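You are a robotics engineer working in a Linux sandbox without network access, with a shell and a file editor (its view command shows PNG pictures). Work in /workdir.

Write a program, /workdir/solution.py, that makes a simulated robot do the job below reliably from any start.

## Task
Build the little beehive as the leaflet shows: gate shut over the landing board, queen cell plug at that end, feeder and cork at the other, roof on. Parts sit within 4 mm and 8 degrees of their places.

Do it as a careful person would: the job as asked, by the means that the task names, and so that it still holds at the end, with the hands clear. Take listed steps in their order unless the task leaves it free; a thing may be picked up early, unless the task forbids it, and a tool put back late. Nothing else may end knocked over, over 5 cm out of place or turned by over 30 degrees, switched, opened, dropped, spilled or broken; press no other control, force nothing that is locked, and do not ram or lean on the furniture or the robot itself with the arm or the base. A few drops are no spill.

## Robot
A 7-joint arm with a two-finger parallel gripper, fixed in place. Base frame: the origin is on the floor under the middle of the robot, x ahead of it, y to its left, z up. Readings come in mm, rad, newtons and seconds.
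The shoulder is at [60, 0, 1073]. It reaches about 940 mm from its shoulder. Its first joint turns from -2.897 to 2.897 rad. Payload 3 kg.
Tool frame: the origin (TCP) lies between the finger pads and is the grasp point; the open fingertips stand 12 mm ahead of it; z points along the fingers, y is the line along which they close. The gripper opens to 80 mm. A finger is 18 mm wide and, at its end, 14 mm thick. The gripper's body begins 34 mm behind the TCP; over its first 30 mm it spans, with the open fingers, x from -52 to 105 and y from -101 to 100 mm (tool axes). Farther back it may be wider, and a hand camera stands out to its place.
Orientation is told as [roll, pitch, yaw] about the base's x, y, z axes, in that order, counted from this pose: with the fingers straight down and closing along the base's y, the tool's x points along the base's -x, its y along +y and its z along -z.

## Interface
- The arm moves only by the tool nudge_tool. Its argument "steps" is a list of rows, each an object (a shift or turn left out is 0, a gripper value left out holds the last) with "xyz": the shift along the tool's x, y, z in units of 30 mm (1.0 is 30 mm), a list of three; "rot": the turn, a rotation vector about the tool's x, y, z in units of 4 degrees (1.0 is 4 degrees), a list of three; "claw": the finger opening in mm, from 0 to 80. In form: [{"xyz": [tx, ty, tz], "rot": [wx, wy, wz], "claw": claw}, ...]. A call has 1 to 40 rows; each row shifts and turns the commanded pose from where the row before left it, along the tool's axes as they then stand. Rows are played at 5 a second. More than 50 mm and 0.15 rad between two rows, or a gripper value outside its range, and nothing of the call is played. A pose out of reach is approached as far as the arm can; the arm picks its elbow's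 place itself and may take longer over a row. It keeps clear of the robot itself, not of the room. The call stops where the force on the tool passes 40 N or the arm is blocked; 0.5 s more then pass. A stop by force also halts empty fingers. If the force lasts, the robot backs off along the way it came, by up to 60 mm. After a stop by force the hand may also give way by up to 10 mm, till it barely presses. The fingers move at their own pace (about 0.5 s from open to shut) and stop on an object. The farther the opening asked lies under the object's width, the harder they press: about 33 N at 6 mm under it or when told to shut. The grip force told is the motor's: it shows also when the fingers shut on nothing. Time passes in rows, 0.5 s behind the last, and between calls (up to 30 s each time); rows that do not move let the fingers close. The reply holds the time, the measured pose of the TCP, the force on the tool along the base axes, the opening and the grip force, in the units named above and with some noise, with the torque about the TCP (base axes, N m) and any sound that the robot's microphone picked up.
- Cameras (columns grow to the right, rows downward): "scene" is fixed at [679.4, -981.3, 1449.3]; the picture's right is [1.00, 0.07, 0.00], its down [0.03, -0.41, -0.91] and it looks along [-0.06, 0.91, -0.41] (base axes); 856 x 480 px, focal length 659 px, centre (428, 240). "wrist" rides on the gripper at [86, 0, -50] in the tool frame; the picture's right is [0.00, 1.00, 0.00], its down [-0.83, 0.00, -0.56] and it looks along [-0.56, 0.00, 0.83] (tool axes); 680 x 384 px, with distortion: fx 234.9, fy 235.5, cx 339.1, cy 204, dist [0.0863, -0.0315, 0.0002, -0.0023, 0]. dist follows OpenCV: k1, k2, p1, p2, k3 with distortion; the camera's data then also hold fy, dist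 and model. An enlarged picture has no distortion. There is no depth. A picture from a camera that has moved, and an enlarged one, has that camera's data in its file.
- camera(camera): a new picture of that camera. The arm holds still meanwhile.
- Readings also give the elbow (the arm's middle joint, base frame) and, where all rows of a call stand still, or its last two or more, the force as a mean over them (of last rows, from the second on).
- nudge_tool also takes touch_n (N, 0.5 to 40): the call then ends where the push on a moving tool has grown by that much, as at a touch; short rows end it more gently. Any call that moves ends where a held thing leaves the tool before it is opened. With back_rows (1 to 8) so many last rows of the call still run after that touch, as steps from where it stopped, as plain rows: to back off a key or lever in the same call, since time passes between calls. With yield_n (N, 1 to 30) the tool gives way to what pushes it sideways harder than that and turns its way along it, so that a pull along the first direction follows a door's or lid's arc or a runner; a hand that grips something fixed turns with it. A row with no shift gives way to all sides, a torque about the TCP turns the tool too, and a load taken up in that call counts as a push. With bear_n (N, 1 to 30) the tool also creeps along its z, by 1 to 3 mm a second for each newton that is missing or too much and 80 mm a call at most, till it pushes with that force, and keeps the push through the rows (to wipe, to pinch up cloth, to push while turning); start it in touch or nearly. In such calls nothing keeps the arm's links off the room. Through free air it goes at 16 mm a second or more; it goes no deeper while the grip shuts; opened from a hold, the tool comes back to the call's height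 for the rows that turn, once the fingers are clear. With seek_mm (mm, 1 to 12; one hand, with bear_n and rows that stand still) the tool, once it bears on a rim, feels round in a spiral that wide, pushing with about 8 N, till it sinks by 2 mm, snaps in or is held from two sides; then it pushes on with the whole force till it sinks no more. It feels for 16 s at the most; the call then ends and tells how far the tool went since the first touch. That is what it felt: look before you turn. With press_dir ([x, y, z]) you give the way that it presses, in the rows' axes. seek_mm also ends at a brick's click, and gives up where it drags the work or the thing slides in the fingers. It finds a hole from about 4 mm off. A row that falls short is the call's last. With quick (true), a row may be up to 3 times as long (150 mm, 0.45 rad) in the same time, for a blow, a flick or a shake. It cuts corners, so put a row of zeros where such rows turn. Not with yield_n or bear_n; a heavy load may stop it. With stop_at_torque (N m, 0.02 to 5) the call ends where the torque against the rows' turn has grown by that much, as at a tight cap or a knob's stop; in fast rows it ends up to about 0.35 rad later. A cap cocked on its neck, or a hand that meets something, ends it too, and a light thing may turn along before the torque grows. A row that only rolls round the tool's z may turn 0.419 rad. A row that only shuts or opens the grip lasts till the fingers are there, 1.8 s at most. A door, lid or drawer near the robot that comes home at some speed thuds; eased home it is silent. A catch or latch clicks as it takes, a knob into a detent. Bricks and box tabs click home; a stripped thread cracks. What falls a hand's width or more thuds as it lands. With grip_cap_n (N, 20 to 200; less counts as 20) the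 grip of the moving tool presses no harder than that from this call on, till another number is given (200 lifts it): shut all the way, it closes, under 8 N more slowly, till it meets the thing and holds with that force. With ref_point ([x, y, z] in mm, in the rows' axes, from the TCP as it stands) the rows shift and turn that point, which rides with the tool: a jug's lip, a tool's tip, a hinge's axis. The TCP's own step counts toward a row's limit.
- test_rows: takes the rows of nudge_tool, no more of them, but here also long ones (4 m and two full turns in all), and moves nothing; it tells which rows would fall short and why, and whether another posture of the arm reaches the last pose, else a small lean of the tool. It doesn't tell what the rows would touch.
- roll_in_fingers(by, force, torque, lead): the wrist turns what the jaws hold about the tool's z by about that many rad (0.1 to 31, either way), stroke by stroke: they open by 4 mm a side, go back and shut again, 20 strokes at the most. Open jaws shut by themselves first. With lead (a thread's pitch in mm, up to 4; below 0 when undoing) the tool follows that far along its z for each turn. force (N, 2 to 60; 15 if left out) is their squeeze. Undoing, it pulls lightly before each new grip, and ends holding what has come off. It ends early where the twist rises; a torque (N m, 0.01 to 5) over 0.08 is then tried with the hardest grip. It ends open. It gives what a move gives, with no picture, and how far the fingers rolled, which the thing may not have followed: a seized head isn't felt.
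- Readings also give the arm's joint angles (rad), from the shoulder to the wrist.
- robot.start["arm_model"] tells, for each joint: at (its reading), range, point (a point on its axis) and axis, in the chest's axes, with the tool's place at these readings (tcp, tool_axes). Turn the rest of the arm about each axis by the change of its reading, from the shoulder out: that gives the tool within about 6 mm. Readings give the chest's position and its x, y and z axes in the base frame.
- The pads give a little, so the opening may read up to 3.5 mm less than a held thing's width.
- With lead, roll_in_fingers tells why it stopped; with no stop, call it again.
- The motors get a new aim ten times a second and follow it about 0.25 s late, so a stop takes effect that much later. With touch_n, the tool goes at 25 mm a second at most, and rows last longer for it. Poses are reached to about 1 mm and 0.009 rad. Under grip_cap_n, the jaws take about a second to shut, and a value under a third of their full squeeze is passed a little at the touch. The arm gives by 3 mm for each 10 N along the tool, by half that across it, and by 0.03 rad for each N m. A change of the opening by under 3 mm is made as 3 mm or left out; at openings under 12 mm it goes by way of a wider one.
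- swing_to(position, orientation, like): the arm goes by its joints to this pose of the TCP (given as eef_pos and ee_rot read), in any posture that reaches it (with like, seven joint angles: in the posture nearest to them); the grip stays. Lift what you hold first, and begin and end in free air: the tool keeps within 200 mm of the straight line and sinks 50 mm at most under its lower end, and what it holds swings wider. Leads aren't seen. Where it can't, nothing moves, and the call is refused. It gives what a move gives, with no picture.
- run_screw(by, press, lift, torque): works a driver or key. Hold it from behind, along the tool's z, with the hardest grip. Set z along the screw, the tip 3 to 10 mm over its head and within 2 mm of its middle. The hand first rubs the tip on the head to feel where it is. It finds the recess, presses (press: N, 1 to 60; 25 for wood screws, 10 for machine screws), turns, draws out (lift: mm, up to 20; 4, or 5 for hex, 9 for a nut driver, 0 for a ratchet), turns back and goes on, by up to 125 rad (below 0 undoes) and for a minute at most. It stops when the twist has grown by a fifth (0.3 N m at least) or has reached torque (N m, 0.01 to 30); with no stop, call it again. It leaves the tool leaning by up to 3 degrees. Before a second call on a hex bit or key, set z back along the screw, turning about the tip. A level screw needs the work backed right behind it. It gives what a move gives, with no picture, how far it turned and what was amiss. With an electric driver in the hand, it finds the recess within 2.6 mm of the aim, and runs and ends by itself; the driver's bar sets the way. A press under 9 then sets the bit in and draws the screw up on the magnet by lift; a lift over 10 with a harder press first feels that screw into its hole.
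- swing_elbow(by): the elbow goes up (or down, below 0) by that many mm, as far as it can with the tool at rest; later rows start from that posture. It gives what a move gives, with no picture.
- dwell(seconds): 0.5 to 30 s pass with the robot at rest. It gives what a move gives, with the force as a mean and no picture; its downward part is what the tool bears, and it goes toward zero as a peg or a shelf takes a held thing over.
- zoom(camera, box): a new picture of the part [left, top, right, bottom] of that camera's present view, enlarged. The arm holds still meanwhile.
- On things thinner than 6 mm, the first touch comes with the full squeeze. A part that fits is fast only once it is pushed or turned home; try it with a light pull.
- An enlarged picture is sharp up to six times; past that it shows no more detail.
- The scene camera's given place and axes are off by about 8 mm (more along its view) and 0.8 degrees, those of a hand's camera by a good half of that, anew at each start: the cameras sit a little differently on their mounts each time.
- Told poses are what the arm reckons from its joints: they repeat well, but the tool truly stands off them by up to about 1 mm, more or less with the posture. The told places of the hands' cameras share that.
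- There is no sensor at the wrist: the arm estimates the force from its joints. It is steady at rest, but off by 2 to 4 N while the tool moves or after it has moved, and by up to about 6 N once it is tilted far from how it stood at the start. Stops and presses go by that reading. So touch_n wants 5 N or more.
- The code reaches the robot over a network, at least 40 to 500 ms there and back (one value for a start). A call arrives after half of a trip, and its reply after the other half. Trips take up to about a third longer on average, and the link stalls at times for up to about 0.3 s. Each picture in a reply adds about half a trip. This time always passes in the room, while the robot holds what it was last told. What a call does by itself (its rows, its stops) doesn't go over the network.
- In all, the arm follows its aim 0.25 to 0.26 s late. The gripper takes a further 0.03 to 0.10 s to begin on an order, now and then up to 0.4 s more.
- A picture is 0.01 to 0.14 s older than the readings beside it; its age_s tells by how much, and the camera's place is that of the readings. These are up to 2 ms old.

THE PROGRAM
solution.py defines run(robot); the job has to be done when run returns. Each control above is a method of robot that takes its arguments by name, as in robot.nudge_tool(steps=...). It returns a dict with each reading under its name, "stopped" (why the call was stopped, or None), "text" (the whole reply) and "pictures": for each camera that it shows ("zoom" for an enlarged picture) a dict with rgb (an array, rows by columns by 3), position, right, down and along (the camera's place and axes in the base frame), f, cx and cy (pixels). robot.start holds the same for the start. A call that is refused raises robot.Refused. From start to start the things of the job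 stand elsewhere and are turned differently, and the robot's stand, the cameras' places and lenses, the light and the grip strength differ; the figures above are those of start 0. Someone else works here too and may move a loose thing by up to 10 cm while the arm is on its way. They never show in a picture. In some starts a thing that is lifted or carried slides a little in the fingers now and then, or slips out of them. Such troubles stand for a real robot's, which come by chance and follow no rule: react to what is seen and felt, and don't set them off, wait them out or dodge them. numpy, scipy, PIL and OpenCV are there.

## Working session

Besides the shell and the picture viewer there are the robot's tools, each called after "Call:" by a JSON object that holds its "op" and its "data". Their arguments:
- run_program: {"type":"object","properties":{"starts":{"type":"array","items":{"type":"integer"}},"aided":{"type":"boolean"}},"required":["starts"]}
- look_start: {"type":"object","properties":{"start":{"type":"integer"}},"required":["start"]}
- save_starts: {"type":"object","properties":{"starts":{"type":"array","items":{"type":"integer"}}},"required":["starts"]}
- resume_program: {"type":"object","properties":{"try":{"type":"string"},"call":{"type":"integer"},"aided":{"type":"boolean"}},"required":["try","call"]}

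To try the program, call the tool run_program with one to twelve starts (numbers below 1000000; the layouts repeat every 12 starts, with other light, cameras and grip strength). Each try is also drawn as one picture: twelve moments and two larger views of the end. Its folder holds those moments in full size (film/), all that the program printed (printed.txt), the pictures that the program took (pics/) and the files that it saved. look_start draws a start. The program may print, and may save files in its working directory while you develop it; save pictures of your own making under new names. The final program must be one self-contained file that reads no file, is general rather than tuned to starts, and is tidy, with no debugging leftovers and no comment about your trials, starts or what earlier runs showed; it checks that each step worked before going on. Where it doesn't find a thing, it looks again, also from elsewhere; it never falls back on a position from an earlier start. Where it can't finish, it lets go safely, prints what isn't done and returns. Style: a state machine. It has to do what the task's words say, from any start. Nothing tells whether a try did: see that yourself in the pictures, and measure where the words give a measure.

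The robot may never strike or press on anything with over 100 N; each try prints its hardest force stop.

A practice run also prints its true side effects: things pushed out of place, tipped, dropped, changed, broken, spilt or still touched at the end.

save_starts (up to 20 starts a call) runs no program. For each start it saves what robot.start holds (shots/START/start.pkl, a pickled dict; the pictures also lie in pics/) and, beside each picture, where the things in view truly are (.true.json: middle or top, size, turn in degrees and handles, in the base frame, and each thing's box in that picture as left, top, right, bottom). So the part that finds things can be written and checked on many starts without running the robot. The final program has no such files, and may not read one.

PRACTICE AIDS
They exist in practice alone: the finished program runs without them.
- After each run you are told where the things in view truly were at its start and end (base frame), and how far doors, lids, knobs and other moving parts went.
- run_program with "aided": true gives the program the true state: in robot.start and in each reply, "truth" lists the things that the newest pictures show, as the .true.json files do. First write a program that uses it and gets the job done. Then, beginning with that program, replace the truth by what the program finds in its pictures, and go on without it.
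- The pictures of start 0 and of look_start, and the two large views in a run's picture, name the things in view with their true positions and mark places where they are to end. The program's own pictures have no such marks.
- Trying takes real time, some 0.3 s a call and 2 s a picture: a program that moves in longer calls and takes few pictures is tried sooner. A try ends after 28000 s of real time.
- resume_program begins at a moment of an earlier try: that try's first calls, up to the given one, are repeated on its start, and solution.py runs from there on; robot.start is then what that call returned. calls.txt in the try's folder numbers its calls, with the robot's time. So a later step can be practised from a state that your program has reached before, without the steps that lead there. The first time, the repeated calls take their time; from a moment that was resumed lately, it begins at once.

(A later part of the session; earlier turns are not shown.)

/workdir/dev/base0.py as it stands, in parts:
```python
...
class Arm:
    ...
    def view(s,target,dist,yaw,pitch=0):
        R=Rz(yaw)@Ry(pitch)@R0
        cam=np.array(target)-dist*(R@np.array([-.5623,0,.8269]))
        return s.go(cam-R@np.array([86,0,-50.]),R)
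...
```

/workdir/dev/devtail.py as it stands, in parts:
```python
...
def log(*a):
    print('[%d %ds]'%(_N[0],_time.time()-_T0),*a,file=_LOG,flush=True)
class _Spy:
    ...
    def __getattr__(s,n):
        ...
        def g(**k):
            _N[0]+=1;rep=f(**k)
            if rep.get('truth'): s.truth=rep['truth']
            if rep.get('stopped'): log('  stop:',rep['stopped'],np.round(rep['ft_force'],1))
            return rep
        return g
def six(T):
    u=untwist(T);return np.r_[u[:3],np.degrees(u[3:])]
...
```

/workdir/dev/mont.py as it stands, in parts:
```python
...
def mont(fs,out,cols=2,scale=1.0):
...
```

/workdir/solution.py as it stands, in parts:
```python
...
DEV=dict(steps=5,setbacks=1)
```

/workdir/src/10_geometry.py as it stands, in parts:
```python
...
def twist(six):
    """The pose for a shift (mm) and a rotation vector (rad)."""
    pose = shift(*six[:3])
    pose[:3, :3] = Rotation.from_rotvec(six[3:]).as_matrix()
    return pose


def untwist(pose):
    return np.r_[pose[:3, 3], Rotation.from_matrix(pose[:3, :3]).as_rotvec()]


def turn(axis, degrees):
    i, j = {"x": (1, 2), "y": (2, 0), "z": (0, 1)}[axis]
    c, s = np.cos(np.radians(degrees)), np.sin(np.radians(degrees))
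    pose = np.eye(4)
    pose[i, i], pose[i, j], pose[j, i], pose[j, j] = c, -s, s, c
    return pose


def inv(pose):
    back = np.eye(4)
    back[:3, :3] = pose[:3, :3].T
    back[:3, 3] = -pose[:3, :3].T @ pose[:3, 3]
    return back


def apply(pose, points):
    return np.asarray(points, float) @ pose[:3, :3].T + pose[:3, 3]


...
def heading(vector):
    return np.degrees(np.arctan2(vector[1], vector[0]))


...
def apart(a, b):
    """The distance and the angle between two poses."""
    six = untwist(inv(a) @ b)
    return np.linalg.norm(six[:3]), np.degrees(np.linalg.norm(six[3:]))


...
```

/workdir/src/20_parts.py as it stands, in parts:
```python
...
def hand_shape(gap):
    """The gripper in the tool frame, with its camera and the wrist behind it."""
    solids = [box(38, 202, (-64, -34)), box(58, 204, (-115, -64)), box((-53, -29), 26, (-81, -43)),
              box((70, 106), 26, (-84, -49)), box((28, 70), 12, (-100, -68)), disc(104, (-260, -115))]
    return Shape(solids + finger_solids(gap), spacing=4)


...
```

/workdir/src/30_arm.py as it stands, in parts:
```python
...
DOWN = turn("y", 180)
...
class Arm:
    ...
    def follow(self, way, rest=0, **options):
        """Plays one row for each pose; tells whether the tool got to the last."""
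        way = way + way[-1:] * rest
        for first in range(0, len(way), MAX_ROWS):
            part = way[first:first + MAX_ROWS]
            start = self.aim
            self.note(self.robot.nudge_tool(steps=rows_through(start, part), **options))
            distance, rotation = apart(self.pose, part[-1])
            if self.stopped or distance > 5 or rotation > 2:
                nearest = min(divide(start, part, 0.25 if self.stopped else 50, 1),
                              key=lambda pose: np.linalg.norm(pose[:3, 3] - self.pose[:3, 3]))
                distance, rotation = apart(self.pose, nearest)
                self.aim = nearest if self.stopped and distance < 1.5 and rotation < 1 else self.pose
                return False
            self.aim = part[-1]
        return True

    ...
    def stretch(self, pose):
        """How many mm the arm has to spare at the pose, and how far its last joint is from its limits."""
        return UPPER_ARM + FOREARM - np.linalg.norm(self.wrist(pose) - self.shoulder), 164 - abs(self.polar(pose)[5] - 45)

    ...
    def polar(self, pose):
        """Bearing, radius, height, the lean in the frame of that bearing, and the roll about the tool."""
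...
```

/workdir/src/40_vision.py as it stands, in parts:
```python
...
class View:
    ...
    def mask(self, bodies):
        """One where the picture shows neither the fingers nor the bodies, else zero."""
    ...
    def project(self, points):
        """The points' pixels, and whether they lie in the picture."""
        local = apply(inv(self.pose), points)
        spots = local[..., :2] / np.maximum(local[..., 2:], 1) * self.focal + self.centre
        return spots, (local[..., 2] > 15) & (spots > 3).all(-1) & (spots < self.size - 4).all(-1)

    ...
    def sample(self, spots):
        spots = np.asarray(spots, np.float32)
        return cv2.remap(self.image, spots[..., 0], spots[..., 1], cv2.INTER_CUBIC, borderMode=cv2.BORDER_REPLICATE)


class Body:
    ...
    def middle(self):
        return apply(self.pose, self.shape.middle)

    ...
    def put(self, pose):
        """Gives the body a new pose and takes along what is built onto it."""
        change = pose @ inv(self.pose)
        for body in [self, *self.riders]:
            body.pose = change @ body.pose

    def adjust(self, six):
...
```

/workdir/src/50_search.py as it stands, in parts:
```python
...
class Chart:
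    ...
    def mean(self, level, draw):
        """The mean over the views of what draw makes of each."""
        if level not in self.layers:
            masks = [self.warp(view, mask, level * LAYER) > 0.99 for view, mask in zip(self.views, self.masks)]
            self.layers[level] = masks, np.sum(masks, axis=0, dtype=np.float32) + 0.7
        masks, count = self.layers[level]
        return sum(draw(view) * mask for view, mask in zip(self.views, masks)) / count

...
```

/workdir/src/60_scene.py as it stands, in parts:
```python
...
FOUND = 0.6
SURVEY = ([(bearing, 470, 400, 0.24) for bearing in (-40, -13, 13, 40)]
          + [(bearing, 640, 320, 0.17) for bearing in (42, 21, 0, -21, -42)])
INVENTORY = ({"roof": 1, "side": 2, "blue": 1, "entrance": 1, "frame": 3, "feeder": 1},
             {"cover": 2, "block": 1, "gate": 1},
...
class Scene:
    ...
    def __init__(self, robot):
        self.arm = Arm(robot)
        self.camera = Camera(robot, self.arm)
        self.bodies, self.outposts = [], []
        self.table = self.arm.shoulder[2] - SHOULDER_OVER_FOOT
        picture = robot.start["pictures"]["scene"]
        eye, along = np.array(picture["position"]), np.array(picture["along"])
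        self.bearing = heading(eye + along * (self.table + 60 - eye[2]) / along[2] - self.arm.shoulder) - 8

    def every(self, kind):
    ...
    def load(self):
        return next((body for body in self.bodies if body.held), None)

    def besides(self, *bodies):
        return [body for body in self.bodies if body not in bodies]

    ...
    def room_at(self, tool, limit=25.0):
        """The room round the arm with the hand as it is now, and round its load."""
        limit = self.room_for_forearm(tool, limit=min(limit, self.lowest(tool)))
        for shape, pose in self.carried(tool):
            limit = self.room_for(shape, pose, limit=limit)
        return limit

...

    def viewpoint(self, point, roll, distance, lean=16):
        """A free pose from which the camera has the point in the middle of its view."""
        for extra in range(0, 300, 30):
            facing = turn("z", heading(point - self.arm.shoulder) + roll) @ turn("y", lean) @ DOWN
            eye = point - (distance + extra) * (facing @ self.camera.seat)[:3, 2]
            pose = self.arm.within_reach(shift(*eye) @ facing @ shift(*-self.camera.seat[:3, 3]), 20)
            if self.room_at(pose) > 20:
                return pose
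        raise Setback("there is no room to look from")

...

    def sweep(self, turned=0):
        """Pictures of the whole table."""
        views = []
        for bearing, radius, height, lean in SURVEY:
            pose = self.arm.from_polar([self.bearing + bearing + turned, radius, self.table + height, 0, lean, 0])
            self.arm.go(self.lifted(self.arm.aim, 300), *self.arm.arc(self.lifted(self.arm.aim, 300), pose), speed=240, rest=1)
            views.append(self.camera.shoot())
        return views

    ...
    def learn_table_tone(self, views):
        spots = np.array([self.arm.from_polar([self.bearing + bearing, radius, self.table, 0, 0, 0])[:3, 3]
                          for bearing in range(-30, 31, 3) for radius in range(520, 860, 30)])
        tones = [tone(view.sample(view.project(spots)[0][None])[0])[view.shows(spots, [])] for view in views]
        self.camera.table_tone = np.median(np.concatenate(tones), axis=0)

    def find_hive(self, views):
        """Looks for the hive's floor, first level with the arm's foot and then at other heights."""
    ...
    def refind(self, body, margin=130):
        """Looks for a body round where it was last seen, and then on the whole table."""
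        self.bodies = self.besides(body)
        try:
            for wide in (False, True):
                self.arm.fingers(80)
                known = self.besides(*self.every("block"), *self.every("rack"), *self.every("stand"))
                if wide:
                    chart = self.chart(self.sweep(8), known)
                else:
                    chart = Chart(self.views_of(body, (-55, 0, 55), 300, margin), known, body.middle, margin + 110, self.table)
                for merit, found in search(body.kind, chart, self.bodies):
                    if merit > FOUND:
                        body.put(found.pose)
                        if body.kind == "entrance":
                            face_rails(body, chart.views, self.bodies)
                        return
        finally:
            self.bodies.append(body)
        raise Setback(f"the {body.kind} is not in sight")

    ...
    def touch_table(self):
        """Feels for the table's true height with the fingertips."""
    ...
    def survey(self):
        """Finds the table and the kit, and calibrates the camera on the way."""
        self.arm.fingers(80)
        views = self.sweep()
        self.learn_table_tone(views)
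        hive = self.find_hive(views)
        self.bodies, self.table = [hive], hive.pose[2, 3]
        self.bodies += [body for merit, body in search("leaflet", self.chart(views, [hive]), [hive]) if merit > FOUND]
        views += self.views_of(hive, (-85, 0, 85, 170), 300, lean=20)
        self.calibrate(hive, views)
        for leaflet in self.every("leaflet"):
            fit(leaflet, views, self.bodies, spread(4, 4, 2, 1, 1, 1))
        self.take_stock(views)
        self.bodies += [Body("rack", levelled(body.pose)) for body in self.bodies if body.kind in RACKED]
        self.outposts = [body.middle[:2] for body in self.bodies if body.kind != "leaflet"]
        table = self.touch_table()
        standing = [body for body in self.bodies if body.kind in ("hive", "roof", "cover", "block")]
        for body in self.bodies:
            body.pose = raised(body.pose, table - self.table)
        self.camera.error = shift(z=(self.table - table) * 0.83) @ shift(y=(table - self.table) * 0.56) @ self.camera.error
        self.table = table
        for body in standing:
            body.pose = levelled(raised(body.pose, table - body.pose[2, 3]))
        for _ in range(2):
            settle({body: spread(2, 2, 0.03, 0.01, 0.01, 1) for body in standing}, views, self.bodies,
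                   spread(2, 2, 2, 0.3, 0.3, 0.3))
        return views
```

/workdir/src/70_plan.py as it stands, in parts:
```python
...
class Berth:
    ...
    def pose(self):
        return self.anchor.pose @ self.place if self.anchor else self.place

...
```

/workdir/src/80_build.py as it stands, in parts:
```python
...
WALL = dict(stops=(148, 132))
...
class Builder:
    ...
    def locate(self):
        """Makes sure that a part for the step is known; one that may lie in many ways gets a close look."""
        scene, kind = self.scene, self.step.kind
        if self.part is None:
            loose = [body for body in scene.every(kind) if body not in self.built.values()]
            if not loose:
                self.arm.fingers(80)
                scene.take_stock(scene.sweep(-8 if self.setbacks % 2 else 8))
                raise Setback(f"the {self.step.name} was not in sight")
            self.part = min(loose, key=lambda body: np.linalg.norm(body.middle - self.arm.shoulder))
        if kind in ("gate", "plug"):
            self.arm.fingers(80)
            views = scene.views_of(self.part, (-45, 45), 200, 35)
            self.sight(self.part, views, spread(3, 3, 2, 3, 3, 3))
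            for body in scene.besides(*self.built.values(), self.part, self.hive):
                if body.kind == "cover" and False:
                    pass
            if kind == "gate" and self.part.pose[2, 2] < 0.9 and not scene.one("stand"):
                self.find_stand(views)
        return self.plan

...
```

View /workdir/runs/014_start27/film.png

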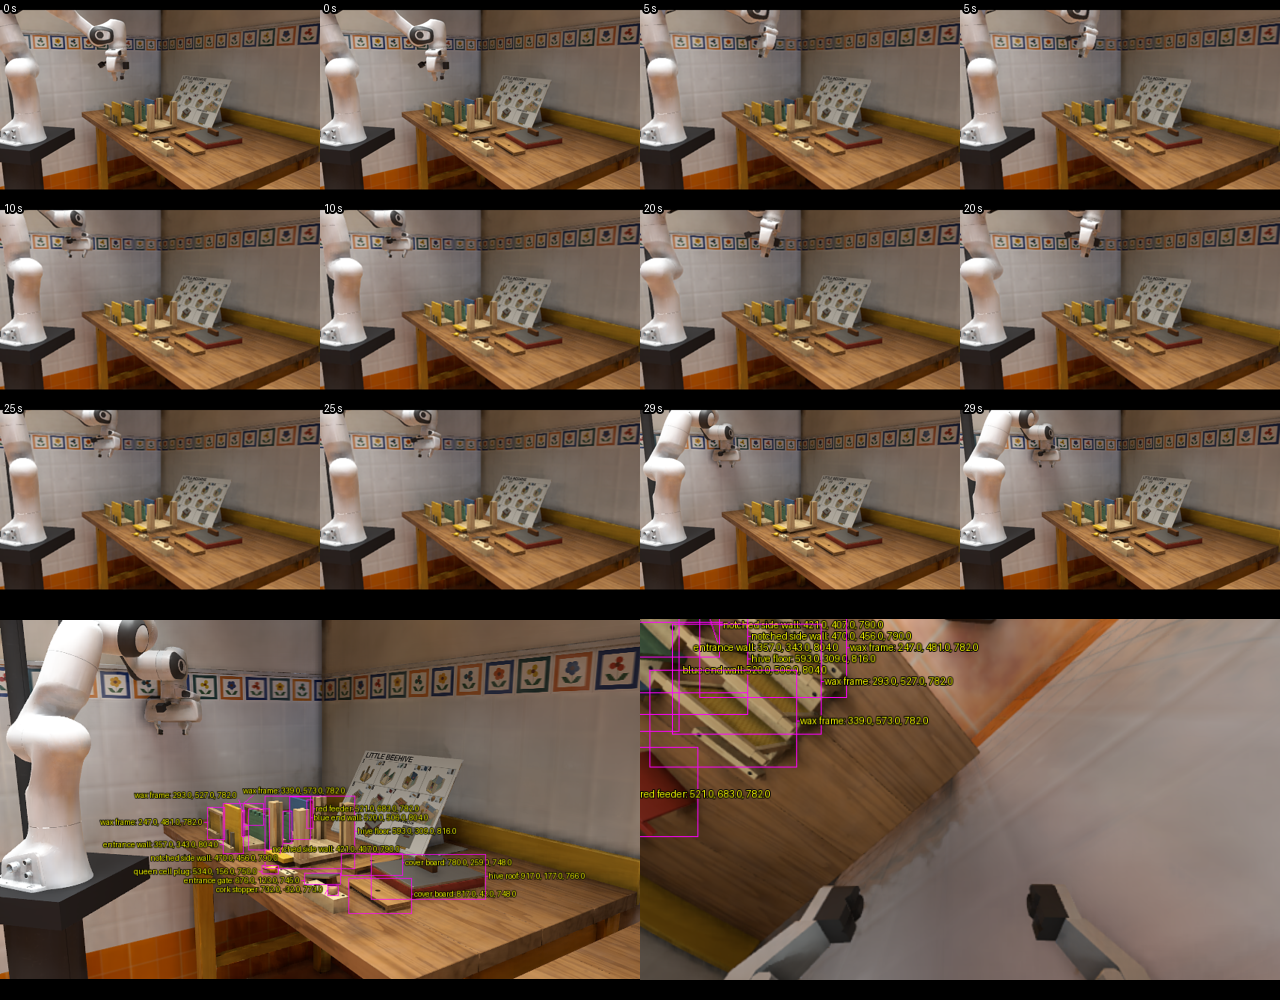

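```bash
cd /workdir; cat dev/mont.py; ls runs; python3 dev/mont.py 3 0.6 shots/{0,1,2,3,4,5,6,7,8,9,10,11}/pics/*scene.png; cat dev/off.py
```

```text
import sys
from PIL import Image, ImageDraw
def mont(fs,out,cols=2,scale=1.0):
    ims=[Image.open(f).convert('RGB') if isinstance(f,str) else Image.fromarray(f) for f in fs]
    if scale!=1: ims=[i.resize((int(i.width*scale),int(i.height*scale)),Image.LANCZOS) for i in ims]
    w=max(i.width for i in ims);h=max(i.height for i in ims)
    W=Image.new('RGB',(w*cols,h*((len(ims)+cols-1)//cols)))
    for k,i in enumerate(ims):
        W.paste(i,(w*(k%cols),h*(k//cols)))
        if isinstance(fs[k],str): ImageDraw.Draw(W).text((w*(k%cols)+3,h*(k//cols)+3),fs[k].split('/')[-1],fill=(0,255,255))
    W.save(out)
if __name__=='__main__':
    mont(sys.argv[3:],'/tmp/m.png',int(sys.argv[1]),float(sys.argv[2]))
002_start1
003_start3
004_start3
005_start3
006_start4
007_start4
008_start1
009_start1
010_start12
010_start13
010_start14
010_start15
010_start16
010_start17
010_start18
010_start19
010_start20
010_start21
010_start22
010_start23
011_start35
012_start35
013_start35
014_start27
# dev: offline access to recorded surveys
import sys,pickle,glob,time; sys.path.insert(0,'/workdir/dev')
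from mont import mont
for _f in sorted(glob.glob('/workdir/src/[1-5]*.py')): exec(compile(open(_f).read(),_f,'exec'))
np.set_printoptions(precision=2,suppress=True,linewidth=160)
KIND={'hive floor':'hive','notched side wall':'side','blue end wall':'blue','entrance wall':'entrance','wax frame':'frame','red feeder':'feeder','entrance gate':'gate','cover board':'cover','queen cell plug':'plug','cork stopper':'cork','hive roof':'roof','leaflet':'leaflet'}
class Cam: pass
def load(k):
    s=pickle.load(open('/workdir/runs/010_start%d/survey.pkl'%k,'rb'))
    c=Cam();c.error=np.eye(4);c.seat=twist(np.mean([untwist(inv(d['pose'])@camera_pose(d['pic'])) for d in s['data']],0))
    V=[View(d['pic'],c,80) for d in s['data']]
    return s,c,V
def truth_body(t):
    k=KIND[t['name']];c=np.array(t['centre']);b=Body(k,np.eye(4))
    if k in('gate','plug','leaflet'): return None
    b.pose=shift(*c)@turn('z',t['yaw'])@shift(*-b.shape.middle)
    if k!='cork': b.pose[2,3]=740
    return b
def draw(view,bodies,k=2,others=(),crop=False):
    im=cv2.resize(np.clip(view.image,0,255).astype('u1'),None,fx=k,fy=k,interpolation=cv2.INTER_CUBIC);al=[]
    for b in bodies:
        o=Outline(b,view,[*bodies,*others])
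        for u in o.spots():
            al.append(u)
            cv2.circle(im,(int((u[0]+.5)*k),int((u[1]+.5)*k)),0 if k<3 else 1,(0,255,255),-1)
    if crop and al:
        al=np.array(al)*k;lo=np.maximum(al.min(0)-30,0).astype(int);hi=(al.max(0)+30).astype(int);im=im[lo[1]:hi[1],lo[0]:hi[0]]
    return im
```

View /tmp/m.png

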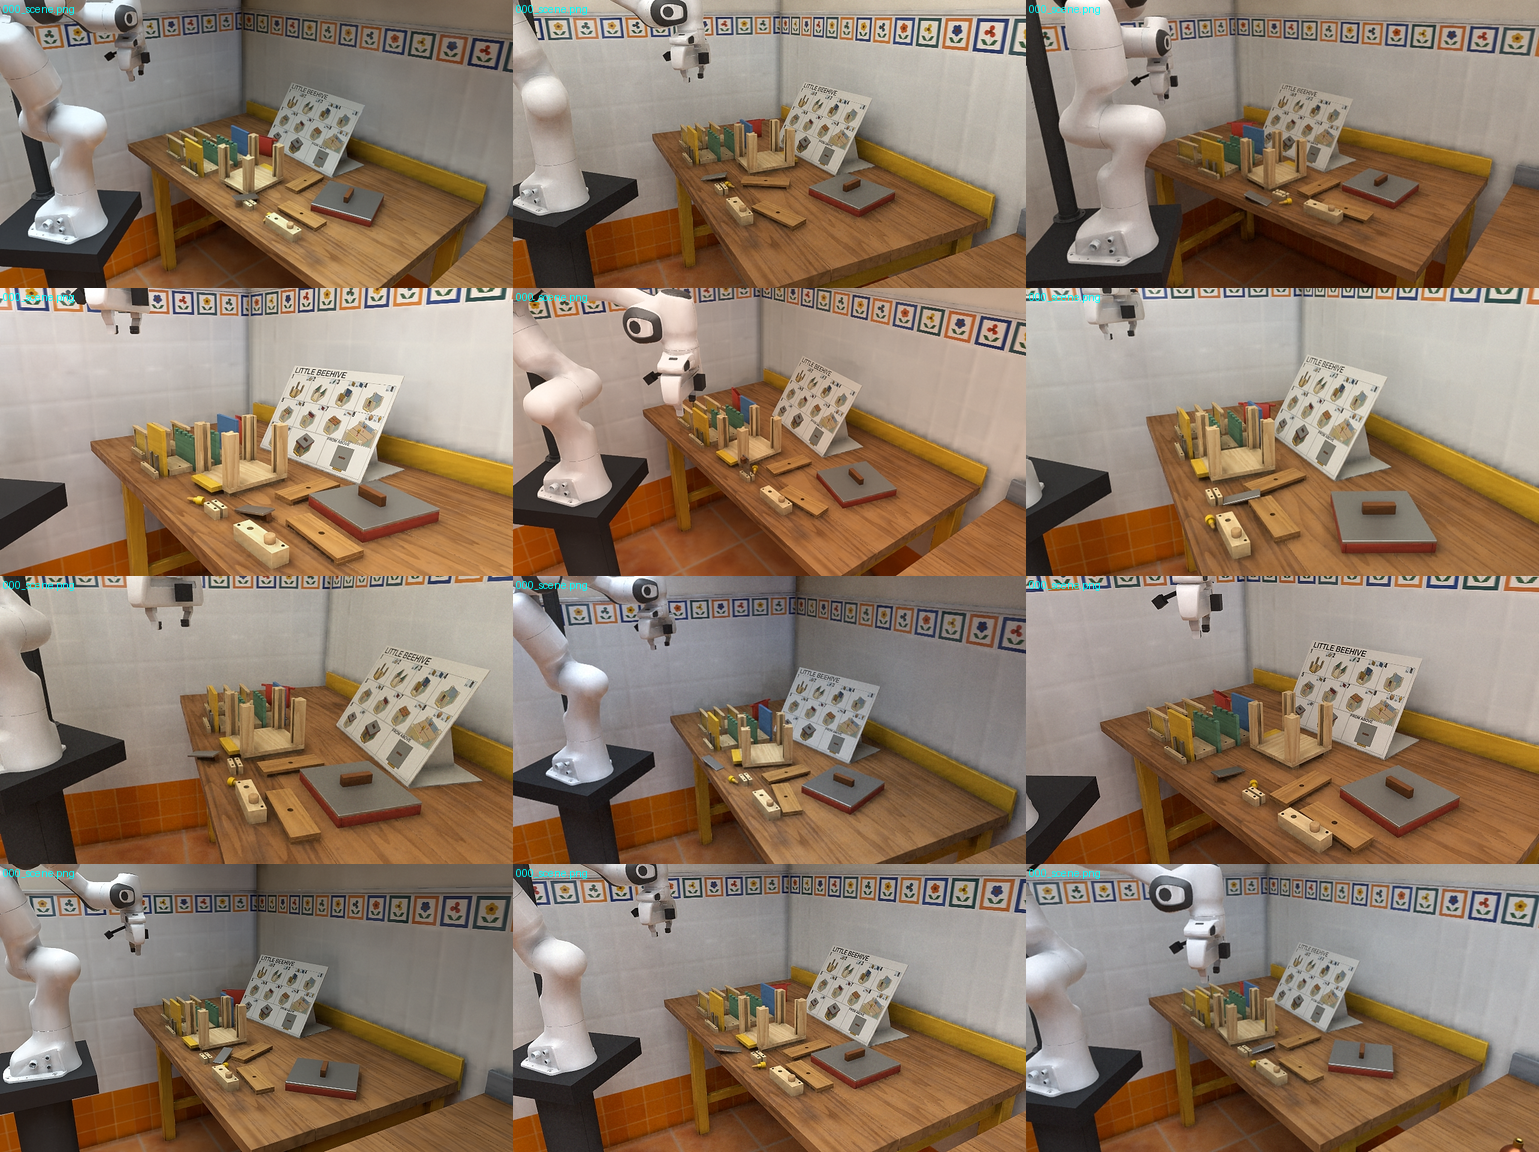

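```bash
cd /workdir; cat > /tmp/a.py <<'E'
import json,glob,numpy as np,pickle
np.set_printoptions(precision=0,suppress=True,linewidth=200)
def hd(v): return np.degrees(np.arctan2(v[1],v[0]))
for k in range(12):
    t=json.load(open(glob.glob(f'shots/{k}/pics/*scene.true.json')[0]))
    s=pickle.load(open(f'shots/{k}/start.pkl','rb'));p=s['pictures']['scene']
    if k==0: print(t if isinstance(t,dict) and len(str(t))<600 else str(t)[:700])
    th=t['things'] if isinstance(t,dict) else t
    eye,al=np.array(p['position']),np.array(p['along']);b=hd(eye+al*(800-eye[2])/al[2]-[60,0,0])-8
    L=[x for x in th if x['name']=='leaflet'][0];H=[x for x in th if x['name']=='hive floor'][0]
    bs=[hd(np.array(x['centre'])-[60,0,0]) for x in th]
    print(k,'est %.0f'%b,'hive %.0f'%hd(np.array(H['centre'])-[60,0,0]),'span %.0f %.0f'%(min(bs),max(bs)),'leaf',np.array(L['centre']),L['yaw'],'start',hd(np.array(s['eef_pos'])-[60,0,0]).round(),np.array(s['eef_pos']),np.array(s['ee_rot'])*57.3)
p=json.load(open('runs/014_start27/pics/000_scene.json'));print(p)
eye,al=np.array(p['position']),np.array(p['along']);print(hd(eye+al*(800-eye[2])/al[2]-[60,0,0])-8)
E
python3 /tmp/a.py
```

```text
{'time_s': 0.0, 'things': [{'name': 'hive floor', 'centre': [561.0, 330.0, 816.0], 'size': [162.0, 208.0, 152.0], 'yaw': 138.0, 'tilt': 0, 'foot_top_z': [740.0, 892.0], 'box': [363, 222, 475, 324]}, {'name': 'notched side wall', 'centre': [385.0, 442.0, 790.0], 'size': [129.0, 11.0, 100.0], 'yaw': -45.0, 'tilt': 0, 'foot_top_z': [740.0, 840.0], 'box': [338, 231, 365, 278]}, {'name': 'notched side wall', 'centre': [435.0, 491.0, 790.0], 'size': [129.0, 11.0, 100.0], 'yaw': -45.0, 'tilt': 0, 'foot_top_z': [740.0, 840.0], 'box': [361, 224, 397, 279]}, {'name': 'blue end wall', 'centre': [484.0, 541.0, 804.0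], 'size': [113.0, 11.0, 128.0], 'yaw': -45.0, 'tilt': 0, 'foot_top_z': [740.0, 868.0], 'Traceback (most recent call last):
  File "/tmp/a.py", line 10, in <module>
    L=[x for x in th if x['name']=='leaflet'][0];H=[x for x in th if x['name']=='hive floor'][0]
      ~~~~~~~~~~~~~~~~~~~~~~~~~~~~~~~~~~~~~~~^^^
IndexError: list index out of range
```

```bash
cd /workdir; cat > /tmp/a.py <<'E'
import json,glob,numpy as np,pickle
np.set_printoptions(precision=0,suppress=True,linewidth=200)
def hd(v): return np.degrees(np.arctan2(v[1],v[0]))
for k in range(12):
    t=json.load(open(glob.glob(f'shots/{k}/pics/*scene.true.json')[0]))
    s=pickle.load(open(f'shots/{k}/start.pkl','rb'));p=s['pictures']['scene']
    th=t['things']
    eye,al=np.array(p['position']),np.array(p['along']);b=hd(eye+al*(800-eye[2])/al[2]-[60,0,0])-8
    H=[x for x in th if x['name']=='hive floor'][0]
    W=[x for x in th if x['name']=='notched side wall']
    bs=[hd(np.array(x['centre'])-[60,0,0]) for x in th]
    print(k,'est %.0f'%b,'hive %.0f'%hd(np.array(H['centre'])-[60,0,0]),'span %.0f %.0f'%(min(bs),max(bs)),'wall yaw',[w['yaw'] for w in W],'start',hd(np.array(s['eef_pos'])-[60,0,0]).round(),np.array(s['eef_pos']),np.array(s['ee_rot'])*57.3,'eye',eye)
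p=json.load(open('runs/014_start27/pics/000_scene.json'));print(p)
eye,al=np.array(p['position']),np.array(p['along']);print(hd(eye+al*(800-eye[2])/al[2]-[60,0,0])-8)
E
python3 /tmp/a.py; head -c 1500 runs/010_start12/solution.py; python3 -c "
import pickle;f=pickle.load(open('dev/fits.pkl','rb'));print(type(f),list(f)[:3]);x=f[list(f)[0]];print(type(x),[type(y) for y in x] if not isinstance(x,dict) else x.keys())"
```

```text
0 est 34 hive 33 span 0 74 wall yaw [-45.0, -45.0] start 82.0 [ 117.  422. 1115.] [0. 0. 0.] eye [ 679. -981. 1449.]
1 est 45 hive 46 span 7 82 wall yaw [-45.0, -45.0] start 51.0 [ 339.  346. 1087.] [0. 0. 0.] eye [1022. -832. 1294.]
2 est 45 hive 42 span 7 82 wall yaw [-45.0, -45.0] start 87.0 [  89.  503. 1023.] [0. 0. 0.] eye [ 370. -951. 1371.]
3 est 39 hive 30 span -3 69 wall yaw [-45.0, -45.0] start 27.0 [ 388.  168. 1124.] [0. 0. 0.] eye [ 820. -640. 1117.]
4 est 30 hive 34 span 0 74 wall yaw [-45.0, -45.0] start -6.0 [ 440.  -38. 1089.] [0. 0. 0.] eye [ 807. -956. 1502.]
5 est 41 hive 41 span 4 78 wall yaw [-45.0, -45.0] start 85.0 [  97.  405. 1097.] [-0.  0.  0.] eye [ 994. -541. 1226.]
6 est 38 hive 38 span 7 75 wall yaw [-45.0, -45.0] start 25.0 [ 428.  171. 1094.] [0. 0. 0.] eye [1010. -446. 1151.]
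7 est 37 hive 30 span -3 69 wall yaw [-45.0, -45.0] start 81.0 [ 120.  391. 1125.] [0. 0. 0.] eye [1056. -944. 1386.]
8 est 30 hive 32 span -3 69 wall yaw [-45.0, -45.0] start 34.0 [ 465.  273. 1113.] [ 0. -0.  0.] eye [ 701. -686. 1256.]
9 est -4 hive -4 span -42 35 wall yaw [-90.0, -90.0] start 37.0 [ 384.  245. 1067.] [0. 0. 0.] eye [   74. -1350.  1281.]
10 est 37 hive 29 span 0 67 wall yaw [-45.0, -45.0] start 68.0 [ 207.  363. 1100.] [0. 0. 0.] eye [ 959. -922. 1319.]
11 est 42 hive 44 span 10 79 wall yaw [-45.0, -45.0] start 9.0 [ 488.   71. 1075.] [0. 0. 0.] eye [ 846. -899. 1364.]
{'position': [908.6, -981.2, 1130.4], 'right': [0.979, 0.2038, 0.0], 'down': [0.0366, -0.1757, -0.9838], 'along': [-0.2005, 0.9631, -0.1795], 'f': 659.4, 'cx': 428.0, 'cy': 240.0, 'age_s': 0.123}
50.79112790561874
"""Builds the little beehive.

Lengths are in mm, angles in degrees unless a name says otherwise, and poses
are 4x4 matrices.  Every part has a solid model that is fitted to the edges in
the wrist camera's pictures.  A state machine follows the leaflet's steps and
checks each one in a fresh picture before it goes on.
"""
import itertools

import cv2
import numpy as np
from scipy.spatial.transform import Rotation

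# ---------------------------------------------------------------- geometry

UP = np.array([0.0, 0.0, 1.0])


def shift(x=0.0, y=0.0, z=0.0):
    pose = np.eye(4)
    pose[:3, 3] = x, y, z
    return pose


def twist(six):
    """The pose for a shift (mm) and a rotation vector (rad)."""
    pose = shift(*six[:3])
    pose[:3, :3] = Rotation.from_rotvec(six[3:]).as_matrix()
    return pose


def untwist(pose):
    return np.r_[pose[:3, 3], Rotation.from_matrix(pose[:3, :3]).as_rotvec()]


def turn(axis, degrees):
    i, j = {"x": (1, 2), "y": (2, 0), "z": (0, 1)}[axis]
    c, s = np.cos(np.radians(degrees)), np.sin(np.radians(degrees))
    pose = np.eye(4)
    pose[i, i], pose[i, j], pose[j, i], pose[j, j] = c, -s, s, c
    return pose


def inv(pose):
    back = np.eye(4)
    back[:3, :3] = pose[:3, :3].T
    back[:3, 3] = -pose[:3, :3].T @ pose[:3, 3]
    return back


def apply(pose, points):
    return np.asarray(points, float) @ pose[:3, :3].T + pose[:3, 3]


def unit(vectors):
    return vectors / np.maximum(np.linalg.norm(vectors, axis=-1, keepdims=True), 1e-9)<class 'dict'> [12, 13, 14]
<class 'tuple'> [<class 'numpy.ndarray'>, <class 'list'>]
```

```bash
cd /workdir; cat > /tmp/a.py <<'E'
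exec(open('/workdir/dev/off.py').read())
F=pickle.load(open('dev/fits.pkl','rb'))
ims=[]
for k in range(12,24):
    s,c,V=load(k);c.error=F[k][0]
    R=turn('z',0 if k==21 else 45)
    W=np.zeros((480,420,3),np.float32);N=np.zeros((480,420,1))
    gx,gy=np.meshgrid(np.arange(420)*3.+0,800-np.arange(480)*3.5)
    P=apply(R,np.stack([gx,gy,gx*0+740],-1))
    best=np.full((480,420),1e9)
    for v in V[:9]:
        u,ok=v.project(P);im=v.sample(u);d=np.linalg.norm(P-v.pose[:3,3],axis=-1)
        m=cv2.remap(v.mask([]),u[...,0].astype('f4'),u[...,1].astype('f4'),0)>.5
        t=ok&m&(d<best);W[t]=im[t];best[t]=d[t]
    W=np.clip(W,0,255).astype('u1')
    for y in range(-800,801,200): cv2.putText(W,str(y),(0,int((800-y)/3.5)),0,.35,(0,255,255));cv2.line(W,(30,int((800-y)/3.5)),(60,int((800-y)/3.5)),(0,255,255))
    for x in range(200,1300,200): cv2.putText(W,str(x),(x//3,470),0,.35,(0,255,255))
    ims.append(W)
mont(ims,'/tmp/m.png',4,0.9)
E
python3 /tmp/a.py
```

```text
(no output)
```

View /tmp/m.png

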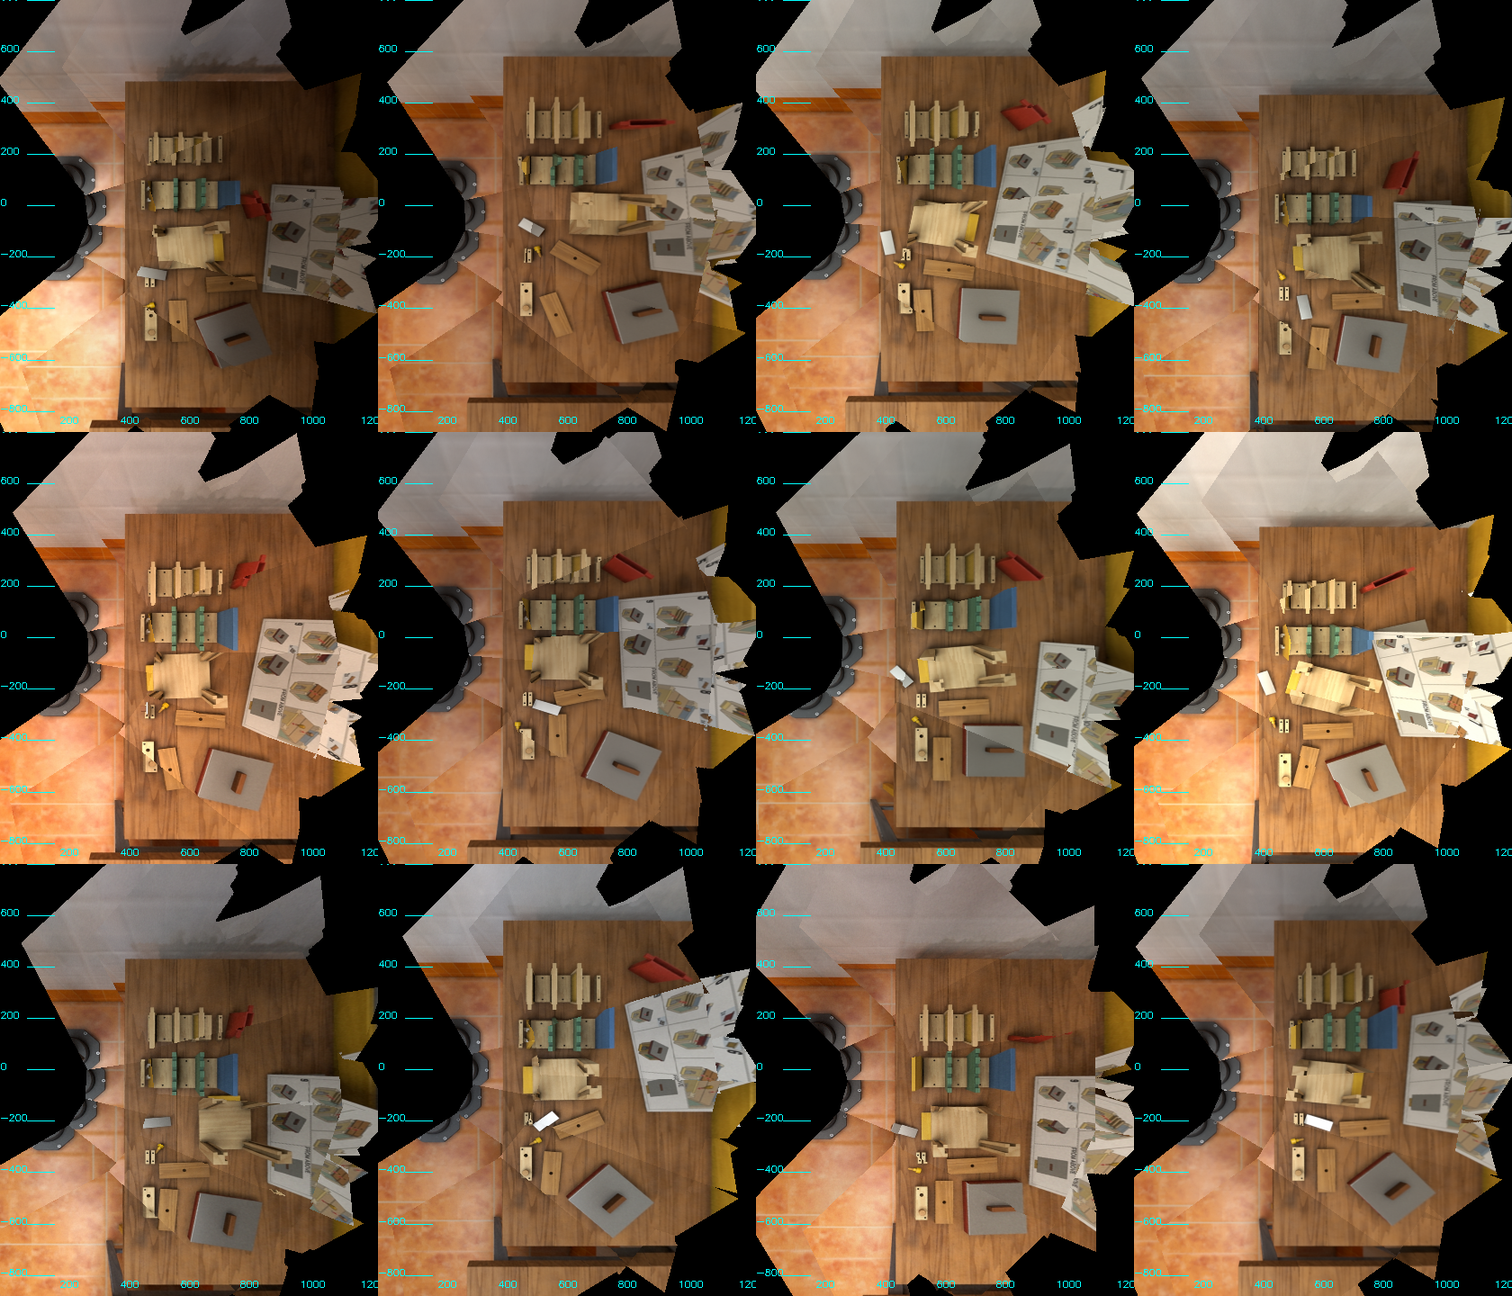

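```bash
cd /workdir; python3 - <<'E'
import re
p='src/60_scene.py';s=open(p).read()
s=s.replace('''SURVEY = ([(bearing, 470, 400, 0.24) for bearing in (-40, -13, 13, 40)]
          + [(bearing, 640, 320, 0.17) for bearing in (42, 21, 0, -21, -42)])
''','''FENCE = 165.0
NEAR_RING = [(bearing, 450, 400, 0.26) for bearing in (-36, -12, 12, 32)]
FAR_RING = [(bearing, 640, 320, 0.17) for bearing in (38, 19, 0, -20, -40)]
''')
s=s.replace('''        self.bearing = heading(eye + along * (self.table + 60 - eye[2]) / along[2] - self.arm.shoulder) - 8
''','''        self.bearing = heading(eye + along * (self.table + 100 - eye[2]) / along[2] - self.arm.shoulder)
''')
s=s.replace('''    def viewpoint(self, point, roll, distance, lean=16):
        """A free pose from which the camera has the point in the middle of its view."""
        for extra in range(0, 300, 30):
            facing = turn("z", heading(point - self.arm.shoulder) + roll) @ turn("y", lean) @ DOWN
''','''    def fenced(self, tool):
        """Whether the hand keeps near the kit, and so off the room's walls."""
        outline = cv2.convexHull(np.float32([self.arm.shoulder[:2], *self.outposts]))
        return not self.outposts or all(cv2.pointPolygonTest(outline, (x, y), True) > -FENCE
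                                        for x, y, _ in apply(tool, hand_shape(80).points[::25]))

    def viewpoint(self, point, roll, distance, lean=16):
        """A free pose from which the camera has the point in the middle of its view."""
        for share, extra in itertools.product((1, 0.5, 0), range(0, 300, 30)):
            facing = turn("z", heading(point - self.arm.shoulder) + share * roll) @ turn("y", lean) @ DOWN
''')
s=s.replace('''            if self.room_at(pose) > 20:
                return pose''','''            if self.room_at(pose) > 20 and self.fenced(pose):
                return pose''')
s=s.replace('''    def sweep(self, turned=0):
        """Pictures of the whole table."""
        views = []
        for bearing, radius, height, lean in SURVEY:''','''    def sweep(self, stations=NEAR_RING + FAR_RING, turned=0):
        """Pictures of the whole table."""
        views = []
        for bearing, radius, height, lean in stations:''')
s=s.replace("self.sweep(8)","self.sweep(turned=-6)")
s=s.replace('''        views = self.sweep()
        self.learn_table_tone(views)
        hive = self.find_hive(views)
        self.bodies, self.table = [hive], hive.pose[2, 3]
''','''        views = self.sweep(NEAR_RING)
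        self.learn_table_tone(views)
        hive = self.find_hive(views)
        self.bodies, self.table, self.bearing = [hive], hive.pose[2, 3], heading(hive.middle - self.arm.shoulder)
        views += self.sweep(FAR_RING)
        self.learn_table_tone(views)
''')
open(p,'w').write(s)
p='src/80_build.py';s=open(p).read()
s=s.replace("scene.sweep(-8 if self.setbacks % 2 else 8)","scene.sweep(turned=-6 if self.setbacks % 2 else 4)")
s=s.replace('''            for body in scene.besides(*self.built.values(), self.part, self.hive):
                if body.kind == "cover" and False:
                    pass
''','')
open(p,'w').write(s)
E
cat > /tmp/a.py <<'E'
import json,glob,numpy as np,pickle
def hd(v): return np.degrees(np.arctan2(v[1],v[0]))
true={0:33,1:46,2:42,3:30,4:34,5:41,6:38,7:30,8:32,9:-4,10:29,11:44}
fs=[(int(f.split('/')[1]),f) for f in glob.glob('shots/*/pics/000_scene.json')]+[(int(f.split('start')[1].split('/')[0]),f) for f in glob.glob('runs/01[034]*/pics/000_scene.json')]
for h in (800,840,880,920,960):
    e=[]
    for k,f in fs:
        p=json.load(open(f));eye,al=np.array(p['position']),np.array(p['along']);e.append(hd(eye+al*(h-eye[2])/al[2]-[60,0,0])-true[k%12])
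    print(h,np.round([np.min(e),np.mean(e),np.max(e),np.std(e)],1))
E
python3 /tmp/a.py
```

```text
800 [-4.1  9.3 28.8  7.3]
840 [-9.8  1.5 17.7  6.2]
880 [-17.   -7.4   2.5   5. ]
920 [-24.9 -17.1  -8.5   4.3]
960 [-35.8 -27.2 -19.5   4.8]
```

```bash
cd /workdir; sed -i 's/self.table + 100 - eye/self.table + 120 - eye/' src/60_scene.py
./mk "dict(steps=5,setbacks=1)"
```

```text
1868 solution.py
```

Call:
{"op": "run_program", "data": {"starts": [27]}}

```text
start 27: the program crashed; ended at 187 s after 76 calls; force stops 0; side effects: hive side0 is still touched; picture: runs/015_start27/film.png
truly, at the start (base frame, mm): hive floor middle [593.0, 309.0, 816.0], turned -43.0 degrees; notched side wall middle [421.0, 407.0, 790.0], turned -45.0 degrees; notched side wall middle [470.0, 456.0, 790.0], turned -45.0 degrees; blue end wall middle [520.0, 506.0, 804.0], turned -45.0 degrees; entrance wall middle [357.0, 343.0, 804.0], turned -45.0 degrees; wax frame middle [247.0, 481.0, 782.0], turned -45.0 degrees; wax frame middle [293.0, 527.0, 782.0], turned -45.0 degrees; wax frame middle [339.0, 573.0, 782.0], turned -45.0 degrees; red feeder middle [521.0, 683.0, 782.0], turned -63.0 degrees; entrance gate middle [676.0, 123.0, 745.0], turned 54.0 degrees; cover board middle [780.0, 259.0, 748.0], turned 47.0 degrees; cover board middle [817.0, 43.0, 748.0], turned -52.0 degrees; queen cell plug middle [534.0, 156.0, 750.0], turned 77.0 degrees; cork stopper middle [732.0, -32.0, 773.0], turned -45.0 degrees; hive roof middle [917.0, 177.0, 766.0], turned -54.0 degrees
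truly, at the end (base frame, mm): hive floor middle [593.0, 309.0, 816.0], turned -43.0 degrees; notched side wall middle [635.0, 270.0, 965.0], turned -133.0 degrees; notched side wall middle [470.0, 456.0, 790.0], turned -45.0 degrees; blue end wall middle [520.0, 506.0, 804.0], turned -45.0 degrees; entrance wall middle [357.0, 343.0, 804.0], turned -45.0 degrees; wax frame middle [247.0, 481.0, 782.0], turned -45.0 degrees; wax frame middle [293.0, 527.0, 782.0], turned -45.0 degrees; wax frame middle [339.0, 573.0, 782.0], turned -45.0 degrees; red feeder middle [521.0, 683.0, 782.0], turned -63.0 degrees; entrance gate middle [676.0, 123.0, 745.0], turned 54.0 degrees; cover board middle [780.0, 259.0, 748.0], turned 47.0 degrees; cover board middle [817.0, 43.0, 748.0], turned -52.0 degrees; queen cell plug middle [534.0, 156.0, 750.0], turned 77.0 degrees; cork stopper middle [732.0, -32.0, 773.0], turned -45.0 degrees; hive roof middle [917.0, 177.0, 766.0], turned -54.0 degrees; leaflet middle [817.0, 549.0, 873.0], turned -43.0 degrees
  r = _umath_linalg.det(a, signature=signature)
Traceback (most recent call last):
  File "solution.py", line 1867, in run
    else: Builder(robot).run()
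          ~~~~~~~~~~~~~~~~~~^^
  File "solution.py", line 1470, in run
    state = state()
  File "solution.py", line 1642, in insert
    self.line_up(berth.stops[-1], offset)
    ~~~~~~~~~~~~^^^^^^^^^^^^^^^^^^^^^^^^^
  File "solution.py", line 1627, in line_up
    moved = six(inv(start) @ berth.anchor.pose)
  File "solution.py", line 1838, in six
    u=untwist(T);return np.r_[u[:3],np.degrees(u[3:])]
  File "solution.py", line 36, in untwist
    return np.r_[pose[:3, 3], Rotation.from_matrix(pose[:3, :3]).as_rotvec()]
                              ~~~~~~~~~~~~~~~~~~~~^^^^^^^^^^^^^^
  File "scipy/spatial/transform/_rotation.pyx", line 1143, in scipy.spatial.transform._rotation.Rotation.from_matrix
ValueError: Non-positive determinant (left-handed or null coordinate frame) in rotation matrix 0: [[ 9.69e+134 -5.55e+134 -1.94e+138]
 [-6.25e+134  3.58e+134  1.25e+138]
 [-2.03e+138  1.16e+138  4.06e+141]].
```

```bash
cd /workdir; cat runs/015_start27/log.txt; ls runs/015_start27
```

```text
[0 0s] STATE survey None
[30 75s] SETBACK the arm did not arrive (out of reach)
[30 75s] STATE recover None
[31 76s] STATE survey None
[59 151s] STATE choose None
[59 151s] CHECKPOINT 59 0 table 737.1
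[59 151s] STATE locate first side wall
[59 151s] STATE plan first side wall
[60 152s]   route hold [  0.    0.   97.8   0.  180.    0. ] tool polar [ 48.28 542.74 835.29   0.     0.    86.63] berth hive [ 24.77 651.83 858.75  -0.     0.    22.34]
[60 152s] STATE grasp first side wall
[63 155s]   sight side 1.29 [ 0.29 -1.03 -0.07 -0.22  0.05  0.1 ]
[66 157s]   gap 10.7
[67 158s] STATE carry first side wall
[68 163s] STATE insert first side wall
[70 165s]   line 148 miss 2.04 [-2.03 -0.34  0.6   0.43 -0.02  0.04] merit 1.00 grip [ 0.78 -0.5  -2.32 -0.37  0.04  0.12] anchor 0.83 [-0.12  0.16 -0.08]
[72 167s]   line 148 miss 0.75 [-0.25  0.71  1.81  0.35 -0.14 -0.04] merit 1.04 grip [ 1.07 -0.44 -3.76 -0.3  -0.05  0.17] anchor 0.85 [-0.07  0.11  0.03]
[74 169s]   line 132 miss 19.15 [ 13.36  -5.61 -10.29  -0.33   0.21   0.01] merit 1.11 grip [ 0.03 -0.94  0.57 -0.01 -0.    0.32] anchor 0.11 [-0.38 -0.48 -0.2 ]
calls.txt
ck59.pkl
film
film.png
log.txt
pics
printed.txt
solution.py
v063_sight_side.jpg
v070_line_side.jpg
v072_line_side.jpg
v074_line_side.jpg
```

```bash
cd /workdir; sed -n '24,33p;52,62p' runs/015_start27/calls.txt; python3 - <<'E'
p='src/40_vision.py';s=open(p).read()
s=s.replace('''        change = pose @ inv(self.pose)
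        for body in [self, *self.riders]:
            body.pose = change @ body.pose
''','''        change = pose @ inv(self.pose)
        for body in [self, *self.riders]:
            body.pose = twist(untwist(change @ body.pose))
''')
open(p,'w').write(s)
p='dev/devtail.py';s=open(p).read()
s=s.replace('''            return rep
''','''            if n=='nudge_tool' and ('short' in rep['text'] or DEV.get('verbose')): log('  text:',rep['text'][:300].replace(chr(10),' | '))
            return rep
''')
open(p,'w').write(s)
p='src/30_arm.py';s=open(p).read()
s=s.replace('''                distance, rotation = apart(self.pose, nearest)
''','''                log("  off", self.polar(part[-1]), six(inv(part[-1]) @ self.pose), self.stretch(part[-1]))
                distance, rotation = apart(self.pose, nearest)
''')
open(p,'w').write(s)
p='src/60_scene.py';s=open(p).read()
s=s.replace('''        table = self.touch_table()
''','''        table = self.touch_table()
        log("  table", self.table, table, [(b.kind, b.middle.round()) for b in self.bodies if b.kind != "rack"])
''')
open(p,'w').write(s)
E
./mk "dict(steps=5,setbacks=0)"
```

```text
24 39.7 s nudge_tool
25 40.0 s zoom
26 43.4 s nudge_tool
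27 43.7 s zoom
28 72.4 s nudge_tool
29 81.4 s nudge_tool
30 82.7 s nudge_tool
31 85.1 s nudge_tool
32 86.4 s nudge_tool
33 89.2 s nudge_tool
52 118.5 s zoom
53 122.0 s nudge_tool
54 122.3 s zoom
55 126.5 s nudge_tool
56 126.8 s zoom
57 130.2 s nudge_tool
58 130.5 s zoom
59 161.3 s nudge_tool
60 164.4 s test_rows
61 165.5 s nudge_tool
62 168.9 s nudge_tool
1871 solution.py
```

Call:
{"op": "run_program", "data": {"starts": [27]}}

```text
start 27: the program ran to its end; ended at 272 s after 155 calls; force stops 0; side effects: none; picture: runs/016_start27/film.png
truly, at the start (base frame, mm): hive floor middle [593.0, 309.0, 816.0], turned -43.0 degrees; notched side wall middle [421.0, 407.0, 790.0], turned -45.0 degrees; notched side wall middle [470.0, 456.0, 790.0], turned -45.0 degrees; blue end wall middle [520.0, 506.0, 804.0], turned -45.0 degrees; entrance wall middle [357.0, 343.0, 804.0], turned -45.0 degrees; wax frame middle [247.0, 481.0, 782.0], turned -45.0 degrees; wax frame middle [293.0, 527.0, 782.0], turned -45.0 degrees; wax frame middle [339.0, 573.0, 782.0], turned -45.0 degrees; red feeder middle [521.0, 683.0, 782.0], turned -63.0 degrees; entrance gate middle [676.0, 123.0, 745.0], turned 54.0 degrees; cover board middle [780.0, 259.0, 748.0], turned 47.0 degrees; cover board middle [817.0, 43.0, 748.0], turned -52.0 degrees; queen cell plug middle [534.0, 156.0, 750.0], turned 77.0 degrees; cork stopper middle [732.0, -32.0, 773.0], turned -45.0 degrees; hive roof middle [917.0, 177.0, 766.0], turned -54.0 degrees
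truly, at the end (base frame, mm): hive floor middle [593.0, 308.0, 816.0], turned -43.0 degrees; notched side wall middle [652.0, 273.0, 814.0], turned -133.0 degrees; notched side wall middle [556.0, 364.0, 814.0], turned -133.0 degrees; blue end wall middle [654.0, 372.0, 828.0], turned 137.0 degrees; entrance wall middle [550.0, 261.0, 828.0], turned -43.0 degrees; wax frame middle [247.0, 481.0, 782.0], turned -45.0 degrees; wax frame middle [293.0, 527.0, 782.0], turned -45.0 degrees; wax frame middle [339.0, 573.0, 782.0], turned -45.0 degrees; entrance gate middle [676.0, 123.0, 745.0], turned 54.0 degrees; cover board middle [780.0, 259.0, 748.0], turned 47.0 degrees; cover board middle [817.0, 43.0, 748.0], turned -52.0 degrees; queen cell plug middle [534.0, 156.0, 750.0], turned 77.0 degrees; cork stopper middle [732.0, -32.0, 773.0], turned -45.0 degrees; hive roof middle [917.0, 177.0, 766.0], turned -54.0 degrees; leaflet middle [817.0, 549.0, 873.0], turned -43.0 degrees
Not done: gate - there is no grip on the gate
```

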